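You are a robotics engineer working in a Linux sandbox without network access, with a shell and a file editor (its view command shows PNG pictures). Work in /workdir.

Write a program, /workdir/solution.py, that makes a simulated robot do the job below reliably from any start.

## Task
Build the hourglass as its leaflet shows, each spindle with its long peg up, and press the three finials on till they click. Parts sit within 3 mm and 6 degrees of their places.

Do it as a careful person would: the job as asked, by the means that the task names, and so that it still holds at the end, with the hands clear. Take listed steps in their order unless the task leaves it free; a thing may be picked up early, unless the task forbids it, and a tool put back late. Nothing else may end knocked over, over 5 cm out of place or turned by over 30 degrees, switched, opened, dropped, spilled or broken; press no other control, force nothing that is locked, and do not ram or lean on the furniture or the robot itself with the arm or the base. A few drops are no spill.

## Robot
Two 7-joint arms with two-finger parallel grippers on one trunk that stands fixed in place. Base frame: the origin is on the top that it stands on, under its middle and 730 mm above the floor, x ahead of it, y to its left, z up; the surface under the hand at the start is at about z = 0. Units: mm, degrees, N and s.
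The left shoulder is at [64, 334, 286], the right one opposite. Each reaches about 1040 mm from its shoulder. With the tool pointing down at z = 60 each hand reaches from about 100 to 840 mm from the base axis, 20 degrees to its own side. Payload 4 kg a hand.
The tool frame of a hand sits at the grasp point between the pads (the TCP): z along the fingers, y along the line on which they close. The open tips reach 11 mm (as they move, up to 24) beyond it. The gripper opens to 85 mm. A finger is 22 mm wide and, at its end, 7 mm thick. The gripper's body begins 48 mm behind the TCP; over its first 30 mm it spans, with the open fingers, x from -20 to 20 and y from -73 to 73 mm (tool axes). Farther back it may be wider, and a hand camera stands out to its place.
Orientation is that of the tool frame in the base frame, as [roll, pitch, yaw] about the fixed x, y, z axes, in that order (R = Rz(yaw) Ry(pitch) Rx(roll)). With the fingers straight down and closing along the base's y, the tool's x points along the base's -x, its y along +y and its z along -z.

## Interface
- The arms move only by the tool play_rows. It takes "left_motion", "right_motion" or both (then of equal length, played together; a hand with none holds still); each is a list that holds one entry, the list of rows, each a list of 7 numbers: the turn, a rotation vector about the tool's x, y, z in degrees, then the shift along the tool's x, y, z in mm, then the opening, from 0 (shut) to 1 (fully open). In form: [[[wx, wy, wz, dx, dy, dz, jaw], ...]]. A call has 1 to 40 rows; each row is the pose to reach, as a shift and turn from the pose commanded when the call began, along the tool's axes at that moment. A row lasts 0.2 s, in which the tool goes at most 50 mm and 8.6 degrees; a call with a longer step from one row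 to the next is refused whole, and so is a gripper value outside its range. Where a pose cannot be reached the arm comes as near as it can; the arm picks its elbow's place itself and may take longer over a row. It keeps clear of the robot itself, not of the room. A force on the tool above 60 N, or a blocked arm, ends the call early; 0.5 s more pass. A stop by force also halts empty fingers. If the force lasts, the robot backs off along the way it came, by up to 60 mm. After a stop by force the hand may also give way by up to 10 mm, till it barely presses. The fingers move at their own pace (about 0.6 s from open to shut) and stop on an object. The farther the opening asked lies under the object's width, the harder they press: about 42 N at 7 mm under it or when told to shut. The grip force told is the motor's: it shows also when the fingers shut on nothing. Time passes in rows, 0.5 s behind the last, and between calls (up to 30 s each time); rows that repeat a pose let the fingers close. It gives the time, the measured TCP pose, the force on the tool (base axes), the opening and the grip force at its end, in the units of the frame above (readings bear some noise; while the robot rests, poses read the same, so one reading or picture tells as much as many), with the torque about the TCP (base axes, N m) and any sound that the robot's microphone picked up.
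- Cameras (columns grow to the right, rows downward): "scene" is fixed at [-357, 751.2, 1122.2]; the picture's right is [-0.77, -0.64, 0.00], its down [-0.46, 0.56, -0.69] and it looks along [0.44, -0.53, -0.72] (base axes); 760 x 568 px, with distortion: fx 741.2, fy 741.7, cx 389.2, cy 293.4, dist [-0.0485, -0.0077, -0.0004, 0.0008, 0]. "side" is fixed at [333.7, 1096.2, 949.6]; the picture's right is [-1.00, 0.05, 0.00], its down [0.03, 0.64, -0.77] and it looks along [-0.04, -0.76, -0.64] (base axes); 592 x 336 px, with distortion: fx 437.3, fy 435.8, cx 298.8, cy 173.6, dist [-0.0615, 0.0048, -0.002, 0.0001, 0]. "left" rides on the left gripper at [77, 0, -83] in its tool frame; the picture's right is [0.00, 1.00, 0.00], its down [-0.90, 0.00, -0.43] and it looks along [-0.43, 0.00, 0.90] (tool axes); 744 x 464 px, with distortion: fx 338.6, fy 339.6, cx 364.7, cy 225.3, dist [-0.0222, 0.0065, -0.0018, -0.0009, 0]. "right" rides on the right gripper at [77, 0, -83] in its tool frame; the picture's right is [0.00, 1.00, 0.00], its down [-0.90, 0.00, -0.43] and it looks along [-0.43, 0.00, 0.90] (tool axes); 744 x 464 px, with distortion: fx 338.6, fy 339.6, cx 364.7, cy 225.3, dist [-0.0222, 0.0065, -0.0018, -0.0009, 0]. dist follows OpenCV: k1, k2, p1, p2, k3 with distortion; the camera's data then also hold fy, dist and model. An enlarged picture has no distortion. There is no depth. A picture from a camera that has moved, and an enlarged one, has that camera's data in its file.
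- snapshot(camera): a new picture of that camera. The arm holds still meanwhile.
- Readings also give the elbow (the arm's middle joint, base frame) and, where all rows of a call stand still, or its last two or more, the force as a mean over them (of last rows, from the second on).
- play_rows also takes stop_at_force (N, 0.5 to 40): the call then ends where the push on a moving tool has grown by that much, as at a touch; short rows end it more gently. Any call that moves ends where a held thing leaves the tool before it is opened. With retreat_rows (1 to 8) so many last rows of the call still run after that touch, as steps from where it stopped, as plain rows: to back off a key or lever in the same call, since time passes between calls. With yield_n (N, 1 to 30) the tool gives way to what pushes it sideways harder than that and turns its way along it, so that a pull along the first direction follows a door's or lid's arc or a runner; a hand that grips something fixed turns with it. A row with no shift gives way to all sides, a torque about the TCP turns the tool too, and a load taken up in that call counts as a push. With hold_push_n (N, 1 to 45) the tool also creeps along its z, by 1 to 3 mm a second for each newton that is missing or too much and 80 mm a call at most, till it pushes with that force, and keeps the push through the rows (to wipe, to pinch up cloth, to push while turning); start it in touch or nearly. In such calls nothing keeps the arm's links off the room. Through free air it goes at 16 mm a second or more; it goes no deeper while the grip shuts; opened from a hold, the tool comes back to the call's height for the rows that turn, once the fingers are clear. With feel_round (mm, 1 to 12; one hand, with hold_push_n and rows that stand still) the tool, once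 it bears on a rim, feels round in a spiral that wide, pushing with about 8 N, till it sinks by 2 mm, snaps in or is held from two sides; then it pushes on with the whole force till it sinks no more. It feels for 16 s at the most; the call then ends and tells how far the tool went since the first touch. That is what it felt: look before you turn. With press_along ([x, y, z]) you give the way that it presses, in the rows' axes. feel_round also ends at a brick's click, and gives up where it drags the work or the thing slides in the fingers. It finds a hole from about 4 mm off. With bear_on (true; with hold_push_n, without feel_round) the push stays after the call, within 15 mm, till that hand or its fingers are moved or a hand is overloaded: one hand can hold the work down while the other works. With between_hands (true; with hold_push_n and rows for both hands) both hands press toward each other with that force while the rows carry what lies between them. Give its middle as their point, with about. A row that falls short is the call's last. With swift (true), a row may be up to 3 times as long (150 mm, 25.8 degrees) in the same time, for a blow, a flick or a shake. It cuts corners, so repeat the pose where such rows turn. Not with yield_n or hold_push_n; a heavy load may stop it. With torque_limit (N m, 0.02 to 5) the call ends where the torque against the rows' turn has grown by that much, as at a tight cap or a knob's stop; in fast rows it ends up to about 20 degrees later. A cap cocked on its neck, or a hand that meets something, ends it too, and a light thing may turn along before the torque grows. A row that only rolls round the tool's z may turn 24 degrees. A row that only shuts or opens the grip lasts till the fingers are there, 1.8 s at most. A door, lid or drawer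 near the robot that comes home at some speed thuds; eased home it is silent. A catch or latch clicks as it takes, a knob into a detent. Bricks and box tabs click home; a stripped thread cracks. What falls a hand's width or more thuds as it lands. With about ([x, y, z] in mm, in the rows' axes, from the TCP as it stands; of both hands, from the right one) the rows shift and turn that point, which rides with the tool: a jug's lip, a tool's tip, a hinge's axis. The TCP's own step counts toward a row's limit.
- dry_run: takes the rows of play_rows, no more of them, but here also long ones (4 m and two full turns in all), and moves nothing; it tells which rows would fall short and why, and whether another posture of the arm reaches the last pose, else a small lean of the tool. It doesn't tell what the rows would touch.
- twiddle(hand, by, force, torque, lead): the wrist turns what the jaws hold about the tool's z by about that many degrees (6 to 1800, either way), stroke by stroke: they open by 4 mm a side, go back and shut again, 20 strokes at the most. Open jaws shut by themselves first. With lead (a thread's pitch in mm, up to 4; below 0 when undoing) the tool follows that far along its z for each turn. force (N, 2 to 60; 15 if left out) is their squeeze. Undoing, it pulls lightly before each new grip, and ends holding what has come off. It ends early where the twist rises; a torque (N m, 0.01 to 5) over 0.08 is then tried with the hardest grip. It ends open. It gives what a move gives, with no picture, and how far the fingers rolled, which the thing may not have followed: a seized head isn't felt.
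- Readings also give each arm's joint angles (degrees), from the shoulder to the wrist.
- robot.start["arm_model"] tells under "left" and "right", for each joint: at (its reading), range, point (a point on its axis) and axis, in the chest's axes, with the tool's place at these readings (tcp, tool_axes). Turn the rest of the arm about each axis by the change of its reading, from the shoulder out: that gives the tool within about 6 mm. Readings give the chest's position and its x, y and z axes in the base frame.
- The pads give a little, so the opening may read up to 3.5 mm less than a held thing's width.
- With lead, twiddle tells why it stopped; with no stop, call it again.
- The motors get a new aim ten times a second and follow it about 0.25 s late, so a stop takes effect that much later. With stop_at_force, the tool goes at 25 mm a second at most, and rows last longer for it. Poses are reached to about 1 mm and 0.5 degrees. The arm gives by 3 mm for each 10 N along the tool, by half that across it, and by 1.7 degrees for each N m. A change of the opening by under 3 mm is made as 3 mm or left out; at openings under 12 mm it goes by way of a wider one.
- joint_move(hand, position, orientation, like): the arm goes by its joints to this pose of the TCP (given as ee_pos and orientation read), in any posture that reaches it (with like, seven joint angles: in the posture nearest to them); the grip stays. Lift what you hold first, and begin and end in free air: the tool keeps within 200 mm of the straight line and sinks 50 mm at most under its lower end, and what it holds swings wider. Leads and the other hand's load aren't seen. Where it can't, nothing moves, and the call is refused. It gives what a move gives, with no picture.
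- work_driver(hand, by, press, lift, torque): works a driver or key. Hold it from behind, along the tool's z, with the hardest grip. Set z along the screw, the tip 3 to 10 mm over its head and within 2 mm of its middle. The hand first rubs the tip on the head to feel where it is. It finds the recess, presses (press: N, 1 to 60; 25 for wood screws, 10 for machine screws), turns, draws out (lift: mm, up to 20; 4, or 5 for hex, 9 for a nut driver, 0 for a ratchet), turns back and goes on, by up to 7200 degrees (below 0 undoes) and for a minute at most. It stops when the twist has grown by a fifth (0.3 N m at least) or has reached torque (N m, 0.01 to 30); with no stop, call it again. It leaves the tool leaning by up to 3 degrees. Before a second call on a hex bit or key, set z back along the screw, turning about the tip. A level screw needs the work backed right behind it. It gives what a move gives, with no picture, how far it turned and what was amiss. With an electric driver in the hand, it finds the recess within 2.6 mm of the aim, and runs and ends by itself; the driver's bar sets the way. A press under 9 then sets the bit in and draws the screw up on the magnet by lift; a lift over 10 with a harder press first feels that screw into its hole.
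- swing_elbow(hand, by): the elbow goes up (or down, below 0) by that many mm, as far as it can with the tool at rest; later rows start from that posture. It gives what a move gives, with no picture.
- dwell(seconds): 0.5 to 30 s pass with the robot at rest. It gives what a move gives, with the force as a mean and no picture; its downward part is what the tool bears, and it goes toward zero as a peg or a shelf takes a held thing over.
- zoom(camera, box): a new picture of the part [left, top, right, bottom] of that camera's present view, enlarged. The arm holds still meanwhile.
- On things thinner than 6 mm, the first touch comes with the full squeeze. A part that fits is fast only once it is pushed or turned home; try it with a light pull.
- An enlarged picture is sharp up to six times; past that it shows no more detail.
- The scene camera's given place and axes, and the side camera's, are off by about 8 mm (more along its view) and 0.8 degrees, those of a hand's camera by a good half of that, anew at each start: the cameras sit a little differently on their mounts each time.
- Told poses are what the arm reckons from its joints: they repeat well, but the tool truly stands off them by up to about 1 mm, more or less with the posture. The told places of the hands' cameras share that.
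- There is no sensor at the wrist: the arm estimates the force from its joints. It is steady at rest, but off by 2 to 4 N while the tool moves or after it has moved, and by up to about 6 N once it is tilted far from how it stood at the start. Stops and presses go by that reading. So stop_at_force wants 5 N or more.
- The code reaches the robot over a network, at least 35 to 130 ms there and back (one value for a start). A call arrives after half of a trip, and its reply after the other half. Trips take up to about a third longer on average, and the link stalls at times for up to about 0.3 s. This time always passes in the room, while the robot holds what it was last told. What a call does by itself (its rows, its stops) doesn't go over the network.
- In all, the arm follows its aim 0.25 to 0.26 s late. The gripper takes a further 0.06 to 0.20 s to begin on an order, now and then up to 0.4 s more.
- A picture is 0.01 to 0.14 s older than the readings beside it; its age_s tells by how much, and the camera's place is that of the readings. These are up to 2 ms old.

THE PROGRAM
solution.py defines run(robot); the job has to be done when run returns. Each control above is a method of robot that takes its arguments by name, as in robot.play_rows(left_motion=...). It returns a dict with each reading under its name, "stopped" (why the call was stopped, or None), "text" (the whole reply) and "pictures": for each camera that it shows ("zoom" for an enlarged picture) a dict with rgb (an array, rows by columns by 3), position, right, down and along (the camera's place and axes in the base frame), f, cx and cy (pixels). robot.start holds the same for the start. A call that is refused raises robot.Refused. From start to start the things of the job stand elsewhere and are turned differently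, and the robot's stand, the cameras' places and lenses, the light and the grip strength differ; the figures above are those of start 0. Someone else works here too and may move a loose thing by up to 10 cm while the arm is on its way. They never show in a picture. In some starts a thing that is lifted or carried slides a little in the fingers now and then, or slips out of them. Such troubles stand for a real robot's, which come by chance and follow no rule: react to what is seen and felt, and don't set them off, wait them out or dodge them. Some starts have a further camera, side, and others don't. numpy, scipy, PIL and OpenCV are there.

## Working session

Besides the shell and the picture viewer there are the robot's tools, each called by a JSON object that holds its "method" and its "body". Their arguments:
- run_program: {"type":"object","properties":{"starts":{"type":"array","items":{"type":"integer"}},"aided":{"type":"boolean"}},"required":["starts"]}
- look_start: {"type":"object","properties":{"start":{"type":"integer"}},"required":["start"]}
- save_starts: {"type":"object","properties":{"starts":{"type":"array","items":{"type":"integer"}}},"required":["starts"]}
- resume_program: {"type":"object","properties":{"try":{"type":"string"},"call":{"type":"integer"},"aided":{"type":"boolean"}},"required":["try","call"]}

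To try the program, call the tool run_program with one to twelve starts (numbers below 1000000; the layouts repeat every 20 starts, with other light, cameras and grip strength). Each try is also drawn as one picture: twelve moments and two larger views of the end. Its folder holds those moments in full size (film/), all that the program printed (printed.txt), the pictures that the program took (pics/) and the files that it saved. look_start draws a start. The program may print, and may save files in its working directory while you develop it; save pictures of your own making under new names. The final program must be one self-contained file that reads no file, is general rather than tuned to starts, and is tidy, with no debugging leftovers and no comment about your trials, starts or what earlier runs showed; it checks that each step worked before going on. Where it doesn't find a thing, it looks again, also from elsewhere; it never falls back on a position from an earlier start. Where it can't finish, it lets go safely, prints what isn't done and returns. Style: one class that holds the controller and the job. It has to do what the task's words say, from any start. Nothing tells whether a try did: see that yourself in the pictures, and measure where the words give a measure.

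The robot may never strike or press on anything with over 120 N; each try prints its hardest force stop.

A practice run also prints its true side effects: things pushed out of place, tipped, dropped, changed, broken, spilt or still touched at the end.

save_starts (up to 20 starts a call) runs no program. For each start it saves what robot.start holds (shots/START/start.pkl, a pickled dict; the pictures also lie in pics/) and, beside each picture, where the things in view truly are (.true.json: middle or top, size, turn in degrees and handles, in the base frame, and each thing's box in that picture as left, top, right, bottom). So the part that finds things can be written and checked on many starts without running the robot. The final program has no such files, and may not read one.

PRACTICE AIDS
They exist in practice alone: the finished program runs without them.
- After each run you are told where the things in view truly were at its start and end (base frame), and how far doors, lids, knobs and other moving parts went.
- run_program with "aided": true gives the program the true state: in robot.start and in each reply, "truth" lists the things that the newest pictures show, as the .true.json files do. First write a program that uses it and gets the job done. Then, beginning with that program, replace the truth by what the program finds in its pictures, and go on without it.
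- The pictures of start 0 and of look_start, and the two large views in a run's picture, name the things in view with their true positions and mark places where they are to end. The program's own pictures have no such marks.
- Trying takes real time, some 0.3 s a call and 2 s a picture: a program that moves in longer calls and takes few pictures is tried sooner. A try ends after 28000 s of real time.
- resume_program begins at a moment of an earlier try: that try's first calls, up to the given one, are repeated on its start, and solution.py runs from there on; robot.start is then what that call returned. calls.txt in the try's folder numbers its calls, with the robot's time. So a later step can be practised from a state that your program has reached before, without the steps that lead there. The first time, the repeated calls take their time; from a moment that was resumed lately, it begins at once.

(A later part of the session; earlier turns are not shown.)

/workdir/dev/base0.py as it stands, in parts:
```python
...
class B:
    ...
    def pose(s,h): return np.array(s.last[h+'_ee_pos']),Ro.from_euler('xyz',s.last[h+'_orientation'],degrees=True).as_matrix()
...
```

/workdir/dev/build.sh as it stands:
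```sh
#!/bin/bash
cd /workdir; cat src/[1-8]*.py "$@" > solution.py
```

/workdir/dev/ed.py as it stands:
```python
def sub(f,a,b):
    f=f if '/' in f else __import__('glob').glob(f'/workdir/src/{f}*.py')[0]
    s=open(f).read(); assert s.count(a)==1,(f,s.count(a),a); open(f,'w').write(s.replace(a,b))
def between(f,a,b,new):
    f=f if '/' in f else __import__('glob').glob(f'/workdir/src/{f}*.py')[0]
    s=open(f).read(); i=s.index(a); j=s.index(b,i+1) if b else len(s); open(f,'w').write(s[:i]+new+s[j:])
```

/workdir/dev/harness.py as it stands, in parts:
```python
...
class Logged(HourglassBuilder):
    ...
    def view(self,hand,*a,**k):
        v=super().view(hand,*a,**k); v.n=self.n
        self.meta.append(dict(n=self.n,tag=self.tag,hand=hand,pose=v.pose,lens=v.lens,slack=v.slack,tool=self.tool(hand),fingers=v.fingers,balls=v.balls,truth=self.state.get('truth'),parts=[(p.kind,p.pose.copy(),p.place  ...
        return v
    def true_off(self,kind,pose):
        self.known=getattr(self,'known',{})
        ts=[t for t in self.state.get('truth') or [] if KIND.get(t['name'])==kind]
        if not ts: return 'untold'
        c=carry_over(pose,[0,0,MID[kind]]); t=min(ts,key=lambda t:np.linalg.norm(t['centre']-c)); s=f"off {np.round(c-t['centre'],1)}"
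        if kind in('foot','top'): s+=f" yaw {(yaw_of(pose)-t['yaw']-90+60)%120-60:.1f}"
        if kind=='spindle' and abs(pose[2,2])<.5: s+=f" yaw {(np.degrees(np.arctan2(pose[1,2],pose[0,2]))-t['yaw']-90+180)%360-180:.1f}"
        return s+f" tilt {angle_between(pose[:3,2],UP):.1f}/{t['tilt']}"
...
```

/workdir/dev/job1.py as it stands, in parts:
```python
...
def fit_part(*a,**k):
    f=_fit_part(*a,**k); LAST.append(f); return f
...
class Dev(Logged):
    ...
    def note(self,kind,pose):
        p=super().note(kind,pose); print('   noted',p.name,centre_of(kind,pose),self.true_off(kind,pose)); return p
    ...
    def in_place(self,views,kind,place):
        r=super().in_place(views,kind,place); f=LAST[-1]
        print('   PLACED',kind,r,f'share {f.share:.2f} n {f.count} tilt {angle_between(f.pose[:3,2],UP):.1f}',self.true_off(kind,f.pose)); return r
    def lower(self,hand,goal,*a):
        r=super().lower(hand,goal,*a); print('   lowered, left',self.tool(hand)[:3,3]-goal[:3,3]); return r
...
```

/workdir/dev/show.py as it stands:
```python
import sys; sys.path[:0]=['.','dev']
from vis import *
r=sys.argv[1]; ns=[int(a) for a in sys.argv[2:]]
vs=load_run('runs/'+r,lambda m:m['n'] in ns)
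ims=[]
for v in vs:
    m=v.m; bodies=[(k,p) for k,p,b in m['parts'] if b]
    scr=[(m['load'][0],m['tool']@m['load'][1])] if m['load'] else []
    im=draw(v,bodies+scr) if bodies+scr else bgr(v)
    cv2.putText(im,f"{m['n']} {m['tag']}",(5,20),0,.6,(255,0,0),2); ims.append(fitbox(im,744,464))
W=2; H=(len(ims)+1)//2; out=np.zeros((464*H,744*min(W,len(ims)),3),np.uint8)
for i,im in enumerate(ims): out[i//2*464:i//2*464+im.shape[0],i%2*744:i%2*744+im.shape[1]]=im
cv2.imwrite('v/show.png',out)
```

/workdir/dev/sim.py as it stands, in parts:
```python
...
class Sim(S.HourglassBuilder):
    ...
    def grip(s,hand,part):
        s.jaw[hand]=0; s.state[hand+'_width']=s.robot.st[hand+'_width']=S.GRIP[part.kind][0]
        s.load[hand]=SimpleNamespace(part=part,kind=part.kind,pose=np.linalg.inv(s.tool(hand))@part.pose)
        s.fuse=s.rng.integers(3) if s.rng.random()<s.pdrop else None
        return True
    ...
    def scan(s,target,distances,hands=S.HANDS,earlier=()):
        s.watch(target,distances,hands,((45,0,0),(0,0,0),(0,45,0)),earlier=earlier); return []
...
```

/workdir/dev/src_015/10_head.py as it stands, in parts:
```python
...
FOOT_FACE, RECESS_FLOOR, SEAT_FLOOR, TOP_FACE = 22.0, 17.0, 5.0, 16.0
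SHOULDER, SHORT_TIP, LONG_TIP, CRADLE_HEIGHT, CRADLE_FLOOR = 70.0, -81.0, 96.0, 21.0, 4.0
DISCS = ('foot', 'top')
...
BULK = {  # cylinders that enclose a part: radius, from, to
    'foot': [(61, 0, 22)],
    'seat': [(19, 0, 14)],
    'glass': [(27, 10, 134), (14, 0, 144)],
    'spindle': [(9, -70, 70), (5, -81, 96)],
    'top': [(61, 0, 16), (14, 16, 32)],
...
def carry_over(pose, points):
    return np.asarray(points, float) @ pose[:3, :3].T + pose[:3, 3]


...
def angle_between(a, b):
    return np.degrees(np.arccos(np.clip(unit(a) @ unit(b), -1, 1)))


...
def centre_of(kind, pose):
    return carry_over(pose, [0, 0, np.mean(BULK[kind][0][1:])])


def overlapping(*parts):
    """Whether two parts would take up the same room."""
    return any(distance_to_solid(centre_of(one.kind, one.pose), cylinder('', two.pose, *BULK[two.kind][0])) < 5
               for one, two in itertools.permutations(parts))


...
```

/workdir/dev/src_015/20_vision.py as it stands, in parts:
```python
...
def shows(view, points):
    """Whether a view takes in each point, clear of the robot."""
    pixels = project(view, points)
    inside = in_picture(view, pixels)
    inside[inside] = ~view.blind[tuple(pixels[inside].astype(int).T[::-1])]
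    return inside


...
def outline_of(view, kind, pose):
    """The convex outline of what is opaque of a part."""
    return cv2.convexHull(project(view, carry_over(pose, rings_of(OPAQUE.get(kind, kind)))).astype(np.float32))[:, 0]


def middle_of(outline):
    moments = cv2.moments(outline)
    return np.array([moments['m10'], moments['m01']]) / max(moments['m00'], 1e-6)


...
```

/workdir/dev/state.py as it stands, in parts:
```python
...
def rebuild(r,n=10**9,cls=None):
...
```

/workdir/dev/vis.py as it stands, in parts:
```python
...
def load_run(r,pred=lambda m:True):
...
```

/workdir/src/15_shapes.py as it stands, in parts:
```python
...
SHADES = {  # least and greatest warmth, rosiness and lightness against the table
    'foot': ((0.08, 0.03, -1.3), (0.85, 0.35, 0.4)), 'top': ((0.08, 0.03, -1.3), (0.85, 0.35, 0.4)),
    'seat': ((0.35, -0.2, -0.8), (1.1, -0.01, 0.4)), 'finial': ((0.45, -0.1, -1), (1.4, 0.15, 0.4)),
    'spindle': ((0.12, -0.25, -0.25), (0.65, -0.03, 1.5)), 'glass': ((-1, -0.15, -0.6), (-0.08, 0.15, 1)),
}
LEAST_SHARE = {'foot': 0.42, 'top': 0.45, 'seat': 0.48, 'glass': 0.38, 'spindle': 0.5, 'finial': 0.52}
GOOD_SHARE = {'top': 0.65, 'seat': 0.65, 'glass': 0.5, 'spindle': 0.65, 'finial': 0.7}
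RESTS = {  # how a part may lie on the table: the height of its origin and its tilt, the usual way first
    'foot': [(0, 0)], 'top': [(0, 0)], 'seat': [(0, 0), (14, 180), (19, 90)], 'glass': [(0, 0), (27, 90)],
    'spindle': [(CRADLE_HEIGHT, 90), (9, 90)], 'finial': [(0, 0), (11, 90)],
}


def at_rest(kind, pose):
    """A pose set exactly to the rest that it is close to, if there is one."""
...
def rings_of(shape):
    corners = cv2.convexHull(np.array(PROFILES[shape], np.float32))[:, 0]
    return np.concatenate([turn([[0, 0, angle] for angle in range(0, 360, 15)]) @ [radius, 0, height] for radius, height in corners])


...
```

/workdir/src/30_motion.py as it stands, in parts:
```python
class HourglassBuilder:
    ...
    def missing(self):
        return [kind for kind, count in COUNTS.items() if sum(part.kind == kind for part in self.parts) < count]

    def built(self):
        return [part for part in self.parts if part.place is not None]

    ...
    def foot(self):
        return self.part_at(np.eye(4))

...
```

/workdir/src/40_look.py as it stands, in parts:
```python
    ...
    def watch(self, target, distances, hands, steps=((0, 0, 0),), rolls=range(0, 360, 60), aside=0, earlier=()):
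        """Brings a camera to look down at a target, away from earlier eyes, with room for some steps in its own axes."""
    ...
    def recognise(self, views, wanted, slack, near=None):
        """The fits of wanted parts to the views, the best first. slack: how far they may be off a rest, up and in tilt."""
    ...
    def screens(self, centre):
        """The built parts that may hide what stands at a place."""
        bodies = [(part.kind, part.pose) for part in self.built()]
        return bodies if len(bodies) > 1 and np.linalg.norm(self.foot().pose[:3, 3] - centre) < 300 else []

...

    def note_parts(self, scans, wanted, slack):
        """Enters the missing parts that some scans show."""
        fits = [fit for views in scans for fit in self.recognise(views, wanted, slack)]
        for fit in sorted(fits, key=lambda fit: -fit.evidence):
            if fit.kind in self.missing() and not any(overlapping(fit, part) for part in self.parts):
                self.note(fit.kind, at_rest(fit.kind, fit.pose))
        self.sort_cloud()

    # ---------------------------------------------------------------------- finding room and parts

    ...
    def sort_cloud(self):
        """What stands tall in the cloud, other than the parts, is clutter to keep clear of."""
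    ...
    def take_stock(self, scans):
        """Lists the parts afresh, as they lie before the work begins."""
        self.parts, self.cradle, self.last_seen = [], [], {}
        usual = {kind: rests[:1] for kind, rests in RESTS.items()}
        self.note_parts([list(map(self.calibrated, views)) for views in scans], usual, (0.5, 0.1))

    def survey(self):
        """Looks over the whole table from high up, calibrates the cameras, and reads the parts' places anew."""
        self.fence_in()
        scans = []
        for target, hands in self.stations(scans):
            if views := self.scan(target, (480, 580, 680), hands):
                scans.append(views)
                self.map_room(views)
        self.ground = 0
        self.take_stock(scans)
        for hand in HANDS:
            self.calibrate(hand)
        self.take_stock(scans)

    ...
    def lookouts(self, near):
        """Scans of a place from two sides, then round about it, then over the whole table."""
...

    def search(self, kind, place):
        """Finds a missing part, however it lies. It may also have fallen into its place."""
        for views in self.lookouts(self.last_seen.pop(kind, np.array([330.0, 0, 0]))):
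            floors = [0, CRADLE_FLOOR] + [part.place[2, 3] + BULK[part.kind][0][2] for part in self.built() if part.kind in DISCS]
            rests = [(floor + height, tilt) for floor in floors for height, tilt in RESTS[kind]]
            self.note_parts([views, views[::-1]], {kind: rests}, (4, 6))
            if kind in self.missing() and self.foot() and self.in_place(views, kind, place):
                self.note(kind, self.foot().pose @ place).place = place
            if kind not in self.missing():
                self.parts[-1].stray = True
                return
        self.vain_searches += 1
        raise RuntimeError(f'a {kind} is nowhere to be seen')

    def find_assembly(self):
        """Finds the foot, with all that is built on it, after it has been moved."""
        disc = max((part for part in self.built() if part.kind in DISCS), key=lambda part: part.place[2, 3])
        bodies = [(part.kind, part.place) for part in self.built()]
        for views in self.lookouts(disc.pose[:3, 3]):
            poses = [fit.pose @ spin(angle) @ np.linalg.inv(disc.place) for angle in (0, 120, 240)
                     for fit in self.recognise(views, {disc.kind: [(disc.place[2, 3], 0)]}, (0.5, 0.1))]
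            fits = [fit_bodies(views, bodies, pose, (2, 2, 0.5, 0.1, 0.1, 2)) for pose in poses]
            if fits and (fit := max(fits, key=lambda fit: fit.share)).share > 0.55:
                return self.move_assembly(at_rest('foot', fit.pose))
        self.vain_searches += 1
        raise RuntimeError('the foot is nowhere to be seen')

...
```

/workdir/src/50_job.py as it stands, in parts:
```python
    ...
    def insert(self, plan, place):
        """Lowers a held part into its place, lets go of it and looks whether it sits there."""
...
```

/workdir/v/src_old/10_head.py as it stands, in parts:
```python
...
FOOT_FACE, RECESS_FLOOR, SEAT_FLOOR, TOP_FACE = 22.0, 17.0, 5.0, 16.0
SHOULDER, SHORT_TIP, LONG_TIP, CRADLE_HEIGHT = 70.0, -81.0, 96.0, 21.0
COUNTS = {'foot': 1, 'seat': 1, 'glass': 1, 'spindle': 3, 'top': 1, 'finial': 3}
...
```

```bash
cd /workdir && grep -n -E "Setback|noted|> search|> find" runs/015_start*/log.txt | grep -v -E "noted (foot|top|seat|glass|spindle|finial) ([0-9]|1[0-9]|20) " | cut -c1-170 | head -90
```

```text
runs/015_start21/log.txt:263:Setback: neither hand can get at the spindle.
runs/015_start21/log.txt:265:Setback: neither hand can get at the spindle.
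runs/015_start21/log.txt:267:Setback: neither hand can get at the spindle.
runs/015_start21/log.txt:269:Setback: neither hand can get at the spindle.
runs/015_start21/log.txt:271:Setback: neither hand can get at the spindle.
runs/015_start21/log.txt:273:Setback: neither hand can get at the spindle.
runs/015_start21/log.txt:275:Setback: neither hand can get at the spindle.
runs/015_start21/log.txt:277:Setback: neither hand can get at the spindle.
runs/015_start21/log.txt:279:Setback: neither hand can get at the spindle.
runs/015_start21/log.txt:281:Setback: neither hand can get at the spindle.
runs/015_start21/log.txt:283:Setback: neither hand can get at the spindle.
runs/015_start21/log.txt:285:Setback: neither hand can get at the spindle.
runs/015_start21/log.txt:287:Setback: neither hand can get at the spindle.
runs/015_start21/log.txt:289:Setback: neither hand can get at the spindle.
runs/015_start21/log.txt:291:Setback: neither hand can get at the spindle.
runs/015_start21/log.txt:293:Setback: neither hand can get at the spindle.
runs/015_start21/log.txt:295:Setback: neither hand can get at the spindle.
runs/015_start21/log.txt:297:Setback: neither hand can get at the spindle.
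runs/015_start21/log.txt:299:Setback: neither hand can get at the spindle.
runs/015_start21/log.txt:301:Setback: neither hand can get at the spindle.
runs/015_start24/log.txt:321:> find_assembly 
runs/015_start24/log.txt:334:Setback: the foot had to be looked for.
runs/015_start24/log.txt:422:Setback: the finial has slipped out of the left hand.
runs/015_start24/log.txt:424:> search finial
runs/015_start24/log.txt:433:   noted finial 21 [455.21 313.28  11.  ] off [1.2 0.3 0. ] tilt 90.0/96
runs/015_start26/log.txt:400:Setback: neither hand can get at the finial.
runs/015_start26/log.txt:402:Setback: neither hand can get at the finial.
runs/015_start26/log.txt:404:Setback: neither hand can get at the finial.
runs/015_start26/log.txt:406:Setback: neither hand can get at the finial.
runs/015_start26/log.txt:408:Setback: neither hand can get at the finial.
runs/015_start26/log.txt:410:Setback: neither hand can get at the finial.
runs/015_start26/log.txt:412:Setback: neither hand can get at the finial.
runs/015_start26/log.txt:414:Setback: neither hand can get at the finial.
runs/015_start26/log.txt:416:Setback: neither hand can get at the finial.
runs/015_start26/log.txt:418:Setback: neither hand can get at the finial.
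runs/015_start26/log.txt:420:Setback: neither hand can get at the finial.
runs/015_start26/log.txt:422:Setback: neither hand can get at the finial.
runs/015_start26/log.txt:424:Setback: neither hand can get at the finial.
runs/015_start26/log.txt:426:Setback: neither hand can get at the finial.
runs/015_start26/log.txt:428:Setback: neither hand can get at the finial.
runs/015_start26/log.txt:430:Setback: neither hand can get at the finial.
runs/015_start26/log.txt:432:Setback: neither hand can get at the finial.
runs/015_start26/log.txt:434:Setback: neither hand can get at the finial.
runs/015_start26/log.txt:436:Setback: neither hand can get at the finial.
runs/015_start26/log.txt:438:Setback: neither hand can get at the finial.
runs/015_start27/log.txt:300:Setback: the top has slipped out of the right hand.
runs/015_start27/log.txt:302:> search top
runs/015_start27/log.txt:372:   noted top 21 [434.43 566.55  13.1 ] off [ 128.2  837.3 -178. ] yaw 59.0 tilt 9.3/0
runs/015_start27/log.txt:374:Setback: neither hand can get at the top.
runs/015_start27/log.txt:376:Setback: neither hand can get at the top.
runs/015_start27/log.txt:378:Setback: neither hand can get at the top.
runs/015_start27/log.txt:380:Setback: neither hand can get at the top.
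runs/015_start27/log.txt:382:Setback: neither hand can get at the top.
runs/015_start27/log.txt:384:Setback: neither hand can get at the top.
runs/015_start27/log.txt:386:Setback: neither hand can get at the top.
runs/015_start27/log.txt:388:Setback: neither hand can get at the top.
runs/015_start27/log.txt:390:Setback: neither hand can get at the top.
runs/015_start27/log.txt:392:Setback: neither hand can get at the top.
runs/015_start27/log.txt:394:Setback: neither hand can get at the top.
runs/015_start27/log.txt:396:Setback: neither hand can get at the top.
runs/015_start27/log.txt:398:Setback: neither hand can get at the top.
runs/015_start27/log.txt:400:Setback: neither hand can get at the top.
runs/015_start27/log.txt:402:Setback: neither hand can get at the top.
runs/015_start27/log.txt:404:Setback: neither hand can get at the top.
runs/015_start27/log.txt:406:Setback: neither hand can get at the top.
runs/015_start29/log.txt:202:Setback: the glass has slipped out of the right hand.
runs/015_start29/log.txt:204:> search glass
runs/015_start29/log.txt:219:   noted glass 21 [ 110.54 -801.71   72.  ] off [-0.5 -0.7  0. ] tilt 0.0/0
runs/015_start29/log.txt:345:Setback: the spindle has slipped out of the left hand.
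runs/015_start29/log.txt:347:> search spindle
runs/015_start29/log.txt:358:   noted spindle 22 [292.93 -66.77   9.  ] off [ 0.4 -1.3 -4. ] yaw -0.4 tilt 90.0/89
runs/015_start30/log.txt:195:Setback: the glass is not where it was.
runs/015_start30/log.txt:197:> search glass
runs/015_start30/log.txt:209:   noted glass 21 [ 283.23 -107.     72.  ] off [1.2 0.  0. ] tilt 0.0/0
runs/015_start30/log.txt:270:Setback: the right arm refuses its way.
runs/015_start30/log.txt:277:Setback: the right arm refuses its way.
runs/015_start30/log.txt:283:Setback: the right arm refuses its way.
runs/015_start30/log.txt:289:Setback: the right arm refuses its way.
runs/015_start30/log.txt:295:Setback: the right arm refuses its way.
runs/015_start30/log.txt:301:Setback: the right arm refuses its way.
runs/015_start30/log.txt:307:Setback: the right arm refuses its way.
runs/015_start30/log.txt:313:Setback: the right arm refuses its way.
runs/015_start30/log.txt:319:Setback: the right arm refuses its way.
runs/015_start30/log.txt:325:Setback: the right arm refuses its way.
runs/015_start30/log.txt:331:Setback: the right arm refuses its way.
runs/015_start30/log.txt:337:Setback: the right arm refuses its way.
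runs/015_start30/log.txt:343:Setback: the right arm refuses its way.
runs/015_start30/log.txt:349:Setback: the right arm refuses its way.
runs/015_start30/log.txt:355:Setback: the right arm refuses its way.
runs/015_start30/log.txt:361:Setback: the right arm refuses its way.
```

```bash
cd /workdir && cat > /tmp/e1.py <<'EOF'
import sys; sys.path.insert(0,'/workdir/dev')
from ed import *
between('40','    def search(self, kind, place):','    def find_assembly','''    def could_lie(self, fit):
        """Whether a loose part could lie as fitted: on the table or on what is built, and not within another part."""
        floor = carry_over(fit.pose, rings_of(fit.kind))[:, 2].min()
        borne = any(np.linalg.norm((centre_of(fit.kind, fit.pose) - part.pose[:3, 3])[:2]) < 80 for part in self.built())
        return -6 < floor and (floor < 16 or borne) and not any(overlapping(fit, part) for part in self.parts)

    def finds(self, views, kind, near=None):
        """The fits of a loose part of this kind, however it may lie."""
        floors = (0, FOOT_FACE) + PERCHES.get(kind, ())
        rests = [(floor + height, tilt) for floor in floors for height, tilt in RESTS[kind]]
        return list(filter(self.could_lie, self.recognise(views, {kind: rests}, (2, 6), near)))

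    def examine(self, find, view):
        """Looks at a find from further sides. Gives the fits to all of these views, with their merit."""
        views, kind, centre = [view], find.kind, centre_of(find.kind, find.pose)
        for _ in range(2):
            if self.watch(centre, (240, 310, 380), [view.hand], earlier=[view.pose[:3, 3] for view in views]):
                views.append(self.view(view.hand))
        for fit in [find] + [fit for view in views for fit in self.finds([view], kind, centre)[:6]]:
            for reach in (9, 3):
                fit = fit_part(views, kind, fit.pose, (8, 8, 8, 10, 10, 5), self.screens(centre), reach)
            crowded = self.clutter and self.clutter.query(centre_of(kind, fit.pose))[0] < BULK[kind][0][0] + 5
            fit.merit = fit.share - 0.1 * bool(crowded)
            if self.could_lie(fit):
                yield fit

    def search(self, kind, place):
        """Finds a missing part, and is content with less the longer that takes. It may also have fallen into its place."""
        fits, examined = [], []
        for number, views in enumerate(self.lookouts(self.last_seen.pop(kind, np.array([330.0, 0, 0])))):
            if self.foot() and self.in_place(views, kind, place):
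                self.note(kind, self.foot().pose @ place).place = place
                return
            enough = np.interp(number, [1, 9], [GOOD_SHARE[kind] - 0.04, LEAST_SHARE[kind] + 0.04])
            for find in self.finds(views, kind) + self.finds(views[::-1], kind):
                if sum(overlapping(find, earlier) for earlier in examined) <= number // 4 and all(fit.merit < enough for fit in fits):
                    examined.append(find)
                    fits += self.examine(find, views[0])
            if fits and (fit := max(fits, key=lambda fit: fit.merit)).merit >= enough:
                self.note(kind, at_rest(kind, fit.pose)).stray = True
                return self.sort_cloud()
        self.vain_searches += 1
        raise RuntimeError(f'a {kind} is nowhere to be seen')

''')
between('40','    def note_parts(self','    # ---------------------------------------------------------------------- finding room','')
between('40','''        usual = {kind: rests[:1]''','    def survey','''        usual = {kind: rests[:1] for kind, rests in RESTS.items()}
        fits = [fit for views in scans for fit in self.recognise(list(map(self.calibrated, views)), usual, (0.5, 0.1))]
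        for fit in sorted(fits, key=lambda fit: -fit.evidence):
            if fit.kind in self.missing() and not any(overlapping(fit, part) for part in self.parts):
                self.note(fit.kind, at_rest(fit.kind, fit.pose))
        self.sort_cloud()

''')
sub('15',"GOOD_SHARE = {'top'","GOOD_SHARE = {'foot': 0.6, 'top'")
sub('15',"""'finial': [(0, 0), (11, 90)],
}
""","""'finial': [(0, 0), (11, 90)],
}
PERCHES = {'top': (186,), 'finial': (178,)}  # heights at which a fallen part may come to lie on what is built
""")
sub('10',"SHOULDER, SHORT_TIP, LONG_TIP, CRADLE_HEIGHT, CRADLE_FLOOR = 70.0, -81.0, 96.0, 21.0, 4.0","SHOULDER, SHORT_TIP, LONG_TIP, CRADLE_HEIGHT = 70.0, -81.0, 96.0, 21.0")
sub('/workdir/dev/job1.py',"    def lower(self","""    def examine(self,find,view):
        print('   EXAMINE',find.kind,centre_of(find.kind,find.pose),f'share {find.share:.2f}'); fits=list(super().examine(find,view))
        for f in sorted(fits,key=lambda f:-f.merit)[:4]: print(f'      merit {f.merit:.2f}',centre_of(f.kind,f.pose),self.true_off(f.kind,f.pose))
        return fits
    def lower(self""")
EOF
python /tmp/e1.py && dev/build.sh dev/harness.py dev/job1.py && python -c "import solution" && cat dev/vis.py | head -50; sed -n 285,312p runs/015_start27/log.txt | cut -c1-200
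```

```text
import sys; sys.path[:0]=['.','dev']
import pickle,time,json,cv2,numpy as np
from mont import mont; from lay import things
import solution as S
from types import SimpleNamespace
np.set_printoptions(precision=2,suppress=True,linewidth=170)
def loadv(path):
    path=path.replace('.png',''); d=json.load(open(path+'.json')); d['rgb']=cv2.imread(path+'.png')[:,:,::-1]
    v=S.view_of(d); v.blind=np.zeros(v.shades.shape[:2],bool); return v
def bgr(v):
    L=v.shades@np.linalg.inv(np.array([[1,1,1/3],[0,-2,1/3],[-1,1,1/3]])); im=np.exp(L)-6
    return np.ascontiguousarray(np.clip(im*(200/np.quantile(im,.98)),0,255)[:,:,::-1]).astype(np.uint8)
def draw(v,bodies,screens=(),im=None,col=None,k=1,reach=.5):
    im=cv2.resize(bgr(v),None,fx=k,fy=k,interpolation=cv2.INTER_CUBIC) if im is None else im
    p,a=S.visible_edges(v,bodies,list(screens))
    if len(p)<2: return im
    t,w=S.nearest_steps(v,p,a,reach)
    for q,ww in zip(S.project(v,p),w): cv2.circle(im,tuple((((q+.5)*k-.5)*8).astype(int)),8,col or ((0,255,0) if ww>.4 else (0,0,255)),-1,cv2.LINE_AA,3)
    return im
def crop(v,im,bodies,k=1,pad=15):
    p=np.concatenate([S.project(v,S.edges_of(kd,ps,v.pose[:3,3])[0]) for kd,ps in bodies])*k
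    lo=np.maximum(p.min(0)-pad,0).astype(int); hi=(p.max(0)+pad).astype(int); return im[lo[1]:hi[1],lo[0]:hi[0]]
def fitbox(im,w,h):
    f=min(w/im.shape[1],h/im.shape[0]); return cv2.resize(im,None,fx=f,fy=f,interpolation=cv2.INTER_AREA if f<1 else cv2.INTER_CUBIC)
KIND={'hourglass foot':'foot','cork seat':'seat','sand glass':'glass','knobbed hourglass top':'top','turned spindle':'spindle','acorn finial':'finial'}
def true_pose(t):
    k=KIND[t['name']]; c=np.array(t['centre'],float)
    if k=='spindle':
        ax=S.turn([0,0,t['yaw']])@[0,1,0]; return S.pose_of(c-7.5*ax,S.axes_from(ax,S.UP))
    return S.pose_of(c*[1,1,0])@S.spin(t['yaw']+90)
def true_parts(s): return [(KIND[t['name']],true_pose(t)) for t in things(s) if t['name'] in KIND]
import glob,os
def load_run(r,pred=lambda m:True):
    meta=pickle.load(open(r+'/meta.pkl','rb'))
    fs=[f for f in sorted(glob.glob(r+'/pics/*.png'),key=lambda f:int(os.path.basename(f).split('_')[0])) if not os.path.basename(f).startswith('000')]
    assert len(fs)==len(meta),(len(fs),len(meta))
    out=[]
    for m,f in zip(meta,fs):
        if pred(m):
            v=loadv(f); v.told=v.pose; v.slack=np.array(m['slack'])[:6]; v.hand=m['hand']; v.pose=m['pose']; v.fingers=m['fingers']; v.balls=m['balls']; v.blind=S.covered_by(v,*v.balls); v.m=m; v.file=f; out.append(v)
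    return out
  #267 jr t554 375.9 -95.6 191.9 F 0.0 0.1 0.7 w 29.2 (2s)
  #268 jr t556 402.2 -59.9 117.1 F -0.8 -0.5 0.2 w 29.2 (1s)
  #269 pr t557 401.3 -60.7 117.5 F -0.6 -0.5 0.4 w 45.2 (1s)
   PART top shares 0.71 0.71 moved [-0.5  -0.09  0.  ] off [0.  0.7 0. ] yaw -0.2 tilt 0.0/0
  #271 pr t558 400.8 -59.7 117.2 F -0.3 -0.4 0.3 w 45.2 (2s)
  #272 pr t561 401.3 -60.3 67.0 F -0.2 0.0 1.6 w 45.2 (3s)
  #273 pr t562 401.4 -60.4 66.8 F -0.2 0.2 1.9 w 45.2 (1s)
  #274 pr t564 400.5 -60.5 43.2 F -1.7 -0.8 1.0 w 45.2 (3s)
   lowered, left [-0.54 -0.2   0.9 ]
  #275 pr t566 400.5 -60.6 43.3 F -1.9 -0.4 1.2 w 27.2 (3s)
  #276 pr t567 400.7 -60.5 98.5 F -1.3 -0.6 -0.5 w 27.2 (3s)
> insert right
  #277 jr t570 396.7 -118.7 250.8 F -1.6 0.7 -1.3 w 27.2 (4s)
  #278 jr t572 347.9 -227.7 289.3 F -0.7 -0.6 -1.0 w 27.2 (4s)
  #279 jr t573 306.6 -271.0 257.4 F -0.6 0.2 0.3 w 0.0 (4s) stopped (right hand): the held thing left the tool; the commanded pose is now the measured one
Setback: the top has slipped out of the right hand.
> fetch top
> search top
> park left
  #280 jl t574 439.9 430.0 399.9 F -0.2 -0.5 -0.3 w 40.0 (3s)
> park right
  #281 jr t577 239.7 -430.4 399.8 F -1.0 -0.1 0.9 w 0.0 (4s)
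  #282 jr t580 210.0 -258.4 363.4 F -0.7 0.5 0.7 w 0.0 (5s)
  #283 pr t582 210.4 -258.2 363.4 F -0.5 0.7 0.7 w 85.2 (2s)
  #285 pr t583 190.1 -297.2 353.4 F 1.7 0.7 0.7 w 85.2 (1s)
  #287 pr t584 222.1 -320.3 377.1 F -1.1 1.1 -0.8 w 85.2 (1s)
   HOSTS top share 0.59 n 3285 moved [-0.46 -0.2  -0.06] 0.1 off [-0.8  0.5  0.2] yaw -0.2 tilt 0.0/0
   PLACED top False share 0.23 n 1466 tilt 1.9 off [  1.4  45.5 -20.1] yaw -0.0 tilt 1.9/0
```

```bash
cd /workdir && cat > dev/t20.py <<'EOF'
# the search on the logged views of a run; examine gets the views of the other scans that show the find
import sys; sys.path[:0]=['.','dev']
from state import *
r,kind=sys.argv[1:3]
V=load_run('runs/'+r,lambda m:m['tag']=='search'); B=rebuild(r,V[0].m['n'])
B.state['truth']=V[0].m['truth']
scans=[V[i:i+3] for i in range(0,len(V)-2,3)]
for vs in scans:
    t=time.process_time(); F=B.finds(vs,kind)+B.finds(vs[::-1],kind)
    print(vs[0].m['n'],vs[0].pose[:3,3],f'{time.process_time()-t:.0f}s',[(S.centre_of(kind,f.pose).round().tolist(),round(f.share,2)) for f in F])
    if F:
        c=S.centre_of(kind,F[0].pose)
        others=[o[1] for o in scans if o is not vs and S.shows(o[1],c[None])[0]]; others.sort(key=lambda o:np.linalg.norm(o.pose[:3,3]-c)); it=iter(others[:2]); left=[len(others)]
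        def watch(*a,**k): left[0]-=1; return left[0]>=0
        B.watch=watch; B.view=lambda *a:next(it); t=time.process_time()
        fits=sorted(B.examine(F[0],vs[0]),key=lambda f:-f.merit)
        print('    ',len(others),f'{time.process_time()-t:.0f}s',[(S.centre_of(kind,f.pose).round(1).tolist(),round(S.angle_between(f.pose[:3,2],S.UP)),round(f.merit,2)) for f in fits[:4]])
EOF
export OMP_NUM_THREADS=1; dev/build.sh; timeout 550 python dev/t20.py 015_start27 top 2>&1 | sed 's/np.float[0-9]*//g' | cut -c1-260
```

```text
284 [ 128.98 -232.79  438.75] 4s []
291 [ 282.74 -506.22  412.05] 4s [([307.0, -272.0, 190.0], (0.69))]
     7 4s [([306.5, -271.4, 189.7], 0, (0.67))]
298 [461.77  37.52 341.92] 5s []
305 [251.85 -74.98 307.03] 3s []
312 [ 369.88 -196.03  462.5 ] 4s []
320 [  43.22 -558.58  353.28] 3s []
327 [ 48.09  74.16 398.75] 6s []
334 [ 464.5  -483.38  469.34] 2s []
341 [ 382.53 -409.16  296.23] 3s []
348 [339.22 116.45 526.46] 0s []
355 [356.2  374.56 433.57] 1s [([434.0, 566.0, 18.0], (0.45))]
     1 1s [([434.6, 566.2, 15.3], 8, (0.38))]
```

```bash
cd /workdir && export OMP_NUM_THREADS=1; python dev/show.py 015_start27 284 291 305 312
```

```text
(no output)
```

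View /workdir/v/show.png

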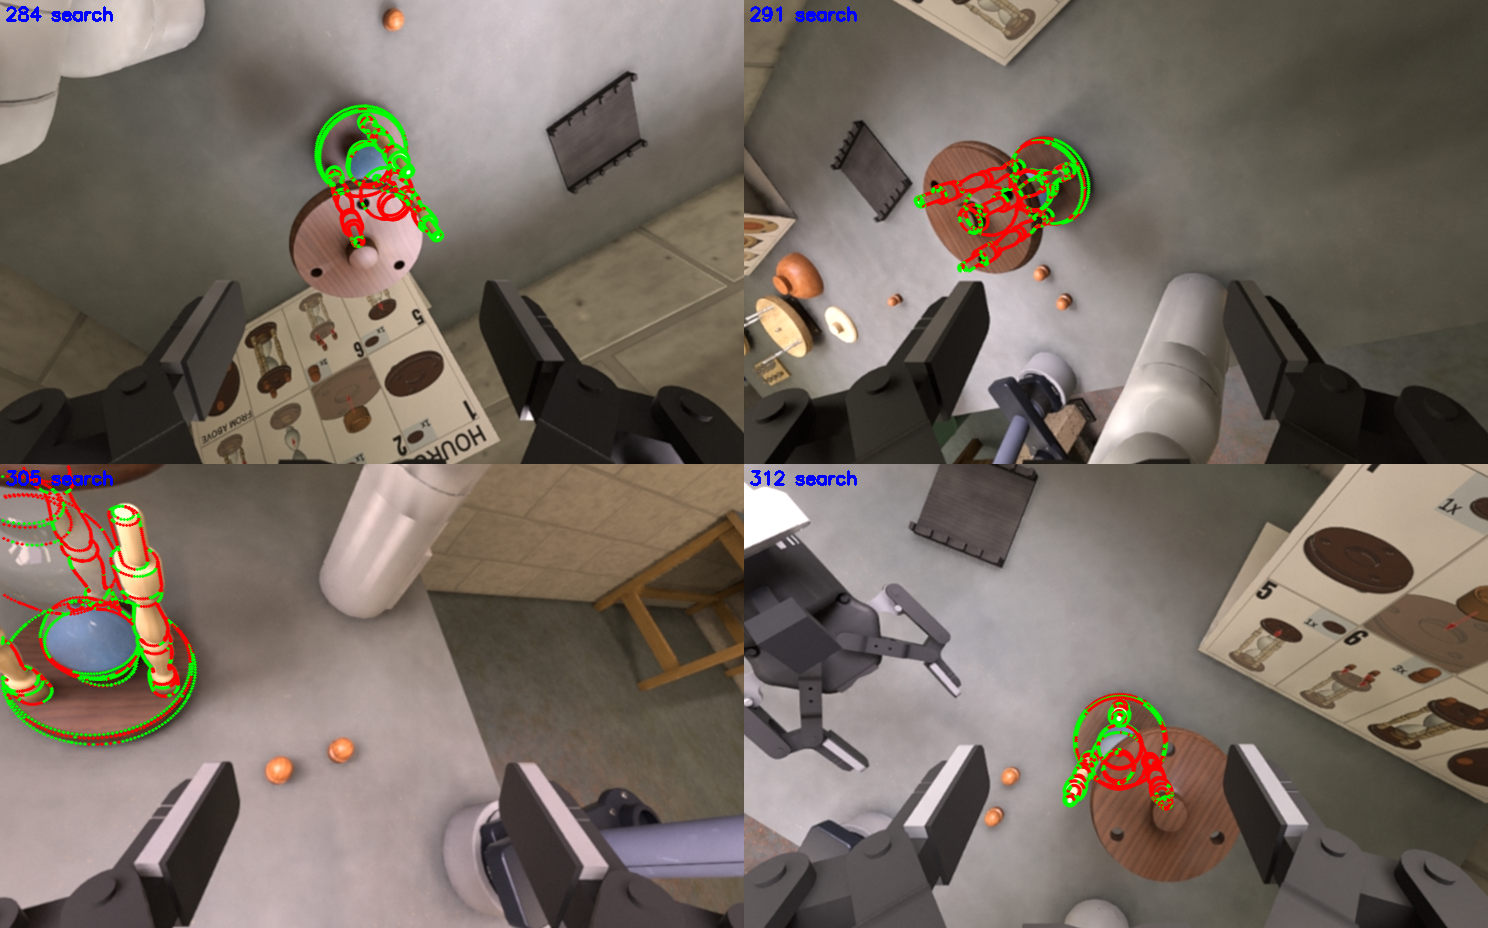

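```bash
cd /workdir && cat > /tmp/e2.py <<'EOF'
import sys; sys.path.insert(0,'/workdir/dev')
from ed import *
sub('40','''        return list(filter(self.could_lie, self.recognise(views, {kind: rests}, (2, 6), near)))
''','''        first = without(views[0], [part for part in self.parts if SHADES[part.kind] == SHADES[kind]])
        return list(filter(self.could_lie, self.recognise([first, *views[1:]], {kind: rests}, (2, 6), near)))
''')
sub('20','''def middle_of(outline):''','''def without(view, parts):
    """A view in which these parts make no blobs."""
    blind = view.blind.astype(np.uint8)
    for part in parts:
        if shows(view, centre_of(part.kind, part.pose)[None])[0]:
            cv2.fillConvexPoly(blind, outline_of(view, part.kind, part.pose).astype(np.int32), 1)
    return SimpleNamespace(**vars(view) | {'blind': cv2.dilate(blind, np.ones((5, 5))) > 0})


def middle_of(outline):''')
EOF
python /tmp/e2.py; export OMP_NUM_THREADS=1; dev/build.sh; (timeout 550 python dev/t20.py 015_start27 top 2>&1 | sed 's/np.float[0-9]*//g' | cut -c1-260) & (for a in "015_start24 finial" "015_start30 glass" "015_start29 glass" "015_start29 spindle"; do timeout 100 python dev/t20.py $a 2>&1 | sed 's/np.float[0-9]*//g' | cut -c1-260; done > /tmp/o2); wait; cat /tmp/o2
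```

```text
284 [ 128.98 -232.79  438.75] 9s [([306.0, -272.0, 191.0], (0.62)), ([306.0, -272.0, 191.0], (0.62))]
     7 8s [([306.1, -271.5, 189.6], 0, (0.67)), ([306.1, -271.5, 189.6], 0, (0.67))]
291 [ 282.74 -506.22  412.05] 5s [([307.0, -272.0, 190.0], (0.68)), ([307.0, -271.0, 191.0], (0.55))]
     7 7s [([306.5, -271.4, 189.7], 0, (0.68)), ([306.5, -271.4, 189.7], 0, (0.68))]
298 [461.77  37.52 341.92] 2s []
305 [251.85 -74.98 307.03] 0s []
312 [ 369.88 -196.03  462.5 ] 4s [([307.0, -269.0, 190.0], (0.52)), ([307.0, -271.0, 190.0], (0.72))]
     7 4s [([306.3, -271.4, 189.5], 0, (0.64)), ([306.3, -271.4, 189.5], 0, (0.63))]
320 [  43.22 -558.58  353.28] 1s []
327 [ 48.09  74.16 398.75] 2s []
334 [ 464.5  -483.38  469.34] 5s []
341 [ 382.53 -409.16  296.23] 2s [([306.0, -272.0, 190.0], (0.74))]
     7 4s [([306.3, -271.2, 189.5], 0, (0.67)), ([306.3, -271.2, 189.5], 0, (0.67))]
348 [339.22 116.45 526.46] 0s []
355 [356.2  374.56 433.57] 1s [([434.0, 566.0, 17.0], (0.46))]
     1 2s [([434.6, 566.2, 15.3], 8, (0.37))]
391 [472.28 383.16 466.42] 29s [([455.0, 313.0, 9.0], (0.79)), ([456.0, 315.0, 16.0], (0.74)), ([454.0, 313.0, 15.0], (0.57)), ([454.0, 316.0, 27.0], (0.56)), ([453.0, 311.0, 9.0], (0.54)), ([453.0, 312.0, 10.0], (0.54)), ([455.0, 313.0, 9.0], (0.79)), ([456.0
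     0 5s [([453.3, 313.1, 21.9], 7, (0.54))]
212 [ 311.08 -199.45  467.34] 26s [([283.0, -107.0, 71.0], (0.52)), ([284.0, -109.0, 85.0], (0.4))]
     0 6s [([283.3, -107.2, 70.6], 0, (0.56)), ([283.3, -107.2, 70.6], 0, (0.56))]
225 [  93.89 -689.22  462.16] 16s []
232 [ 135.57 -813.25  337.63] 9s [([111.0, -802.0, 73.0], (0.57))]
     1 3s [([110.2, -800.9, 69.2], 1, (0.53))]
343 [ 331.73 -130.07  473.16] 38s [([240.0, -299.0, 93.0], (0.6))]
     0 5s []
225 [  93.89 -689.22  462.16] 0s []
232 [ 135.57 -813.25  337.63] 1s []
343 [ 331.73 -130.07  473.16] 1s []
```

```bash
cd /workdir && cat > /tmp/e3.py <<'EOF'
import sys; sys.path.insert(0,'/workdir/dev')
from ed import *
between('40','    def examine(self','    def search(self','''    def examine(self, find, scan):
        """Looks at a find from further sides. Gives the fits to all of these views, with their merit."""
        views, kind, centre = scan[::2], find.kind, centre_of(find.kind, find.pose)
        for _ in range(2):
            if self.watch(centre, (240, 310, 380), [scan[0].hand], earlier=[view.pose[:3, 3] for view in views[1:]]):
                views.append(self.view(scan[0].hand))
        guesses = [find] + [guess for view in views[2:] for guess in self.finds([view], kind, centre)[:5]]
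        for fit, reaches in itertools.product(guesses, ([3], [9, 3])):
            for reach in reaches:
                fit = fit_part(views, kind, fit.pose, (5, 5, 5, 10, 10, 5), self.screens(centre), reach)
            crowded = self.clutter and self.clutter.query(centre_of(kind, fit.pose))[0] < BULK[kind][0][0] + 5
            fit.merit = fit.share - 0.1 * bool(crowded)
            if self.could_lie(fit):
                yield fit

''')
sub('40',"fits += self.examine(find, views[0])","fits += self.examine(find, views)")
sub('/workdir/dev/t20.py',"B.examine(F[0],vs[0])","B.examine(F[0],vs)")
EOF
python /tmp/e3.py; export OMP_NUM_THREADS=1; dev/build.sh; (for a in "015_start24 finial" "015_start30 glass"; do timeout 100 python dev/t20.py $a 2>&1 | sed 's/np.float[0-9]*//g' | cut -c1-260; done > /tmp/o2) & V=1 timeout 560 python dev/sim.py 0 0 6 9 10 2>&1 | cut -c1-400; wait; cat /tmp/o2
```

```text
Traceback (most recent call last):
  File "/workdir/dev/sim.py", line 88, in <module>
    with contextlib.redirect_stdout(io.StringIO()): B.build(); u=B.undone(); B.finish()
                                                    ~~~~~~~^^
  File "/workdir/solution.py", line 1611, in build
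    self.persist(ATTEMPTS, lambda: self.part_at(place) or self.vain_searches > 2, self.advance, kind, place)
    ~~~~~~~~~~~~^^^^^^^^^^^^^^^^^^^^^^^^^^^^^^^^^^^^^^^^^^^^^^^^^^^^^^^^^^^^^^^^^^^^^^^^^^^^^^^^^^^^^^^^^^^^
  File "/workdir/dev/sim.py", line 81, in persist
    return super().persist(attempts,done,act,*a)
           ~~~~~~~~~~~~~~~^^^^^^^^^^^^^^^^^^^^^^
  File "/workdir/solution.py", line 1602, in persist
    action(*arguments)
    ~~~~~~^^^^^^^^^^^^
  File "/workdir/dev/sim.py", line 77, in act
    try: action(*a)
         ~~~~~~^^^^
  File "/workdir/solution.py", line 1590, in advance
    elif self.load[hand].balks < 3 and (plan := self.put_plan(hand, self.load[hand], place)):
         ^^^^^^^^^^^^^^^^^^^^^
AttributeError: 'types.SimpleNamespace' object has no attribute 'balks'
391 [472.28 383.16 466.42] 23s [([455.0, 313.0, 9.0], (0.79)), ([456.0, 315.0, 16.0], (0.74)), ([454.0, 313.0, 15.0], (0.57)), ([454.0, 316.0, 27.0], (0.56)), ([453.0, 311.0, 9.0], (0.54)), ([453.0, 312.0, 10.0], (0.54)), ([455.0, 313.0, 9.0], (0.79)), ([456.0
     0 1s [([455.2, 313.0, 7.2], 93, (0.79)), ([455.2, 313.0, 7.1], 93, (0.79))]
212 [ 311.08 -199.45  467.34] 25s [([283.0, -107.0, 71.0], (0.52)), ([284.0, -109.0, 85.0], (0.4))]
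     0 1s [([283.2, -107.4, 71.4], 0, (0.52)), ([283.2, -107.4, 71.4], 0, (0.52))]
```

```bash
cd /workdir && sed -i 's/pose=np.linalg.inv(s.tool(hand))@part.pose)$/pose=np.linalg.inv(s.tool(hand))@part.pose,balks=0)/' dev/sim.py && export OMP_NUM_THREADS=1; (V=1 timeout 560 python dev/sim.py 0 0 6 1 12 2>&1 | cut -c1-500 > /tmp/o2) & V=1 timeout 560 python dev/sim.py 0 0 9 10 2>&1 | cut -c1-500; wait; cat /tmp/o2
```

```text
9 ok 74s 
10 ok 65s 
6 ok 134s neither hand can get at the finial x4
1 ok 73s 
12 ok 54s 
```

```bash
cd /workdir && dev/build.sh dev/harness.py dev/job1.py && python -c "import solution" && rm -rf dev/src_016 && cp -r src dev/src_016 && df -h . | tail -1 && du -sh runs
```

```text
/dev/vda        252G  3.7G   78G   5% /
2.2G	runs
```

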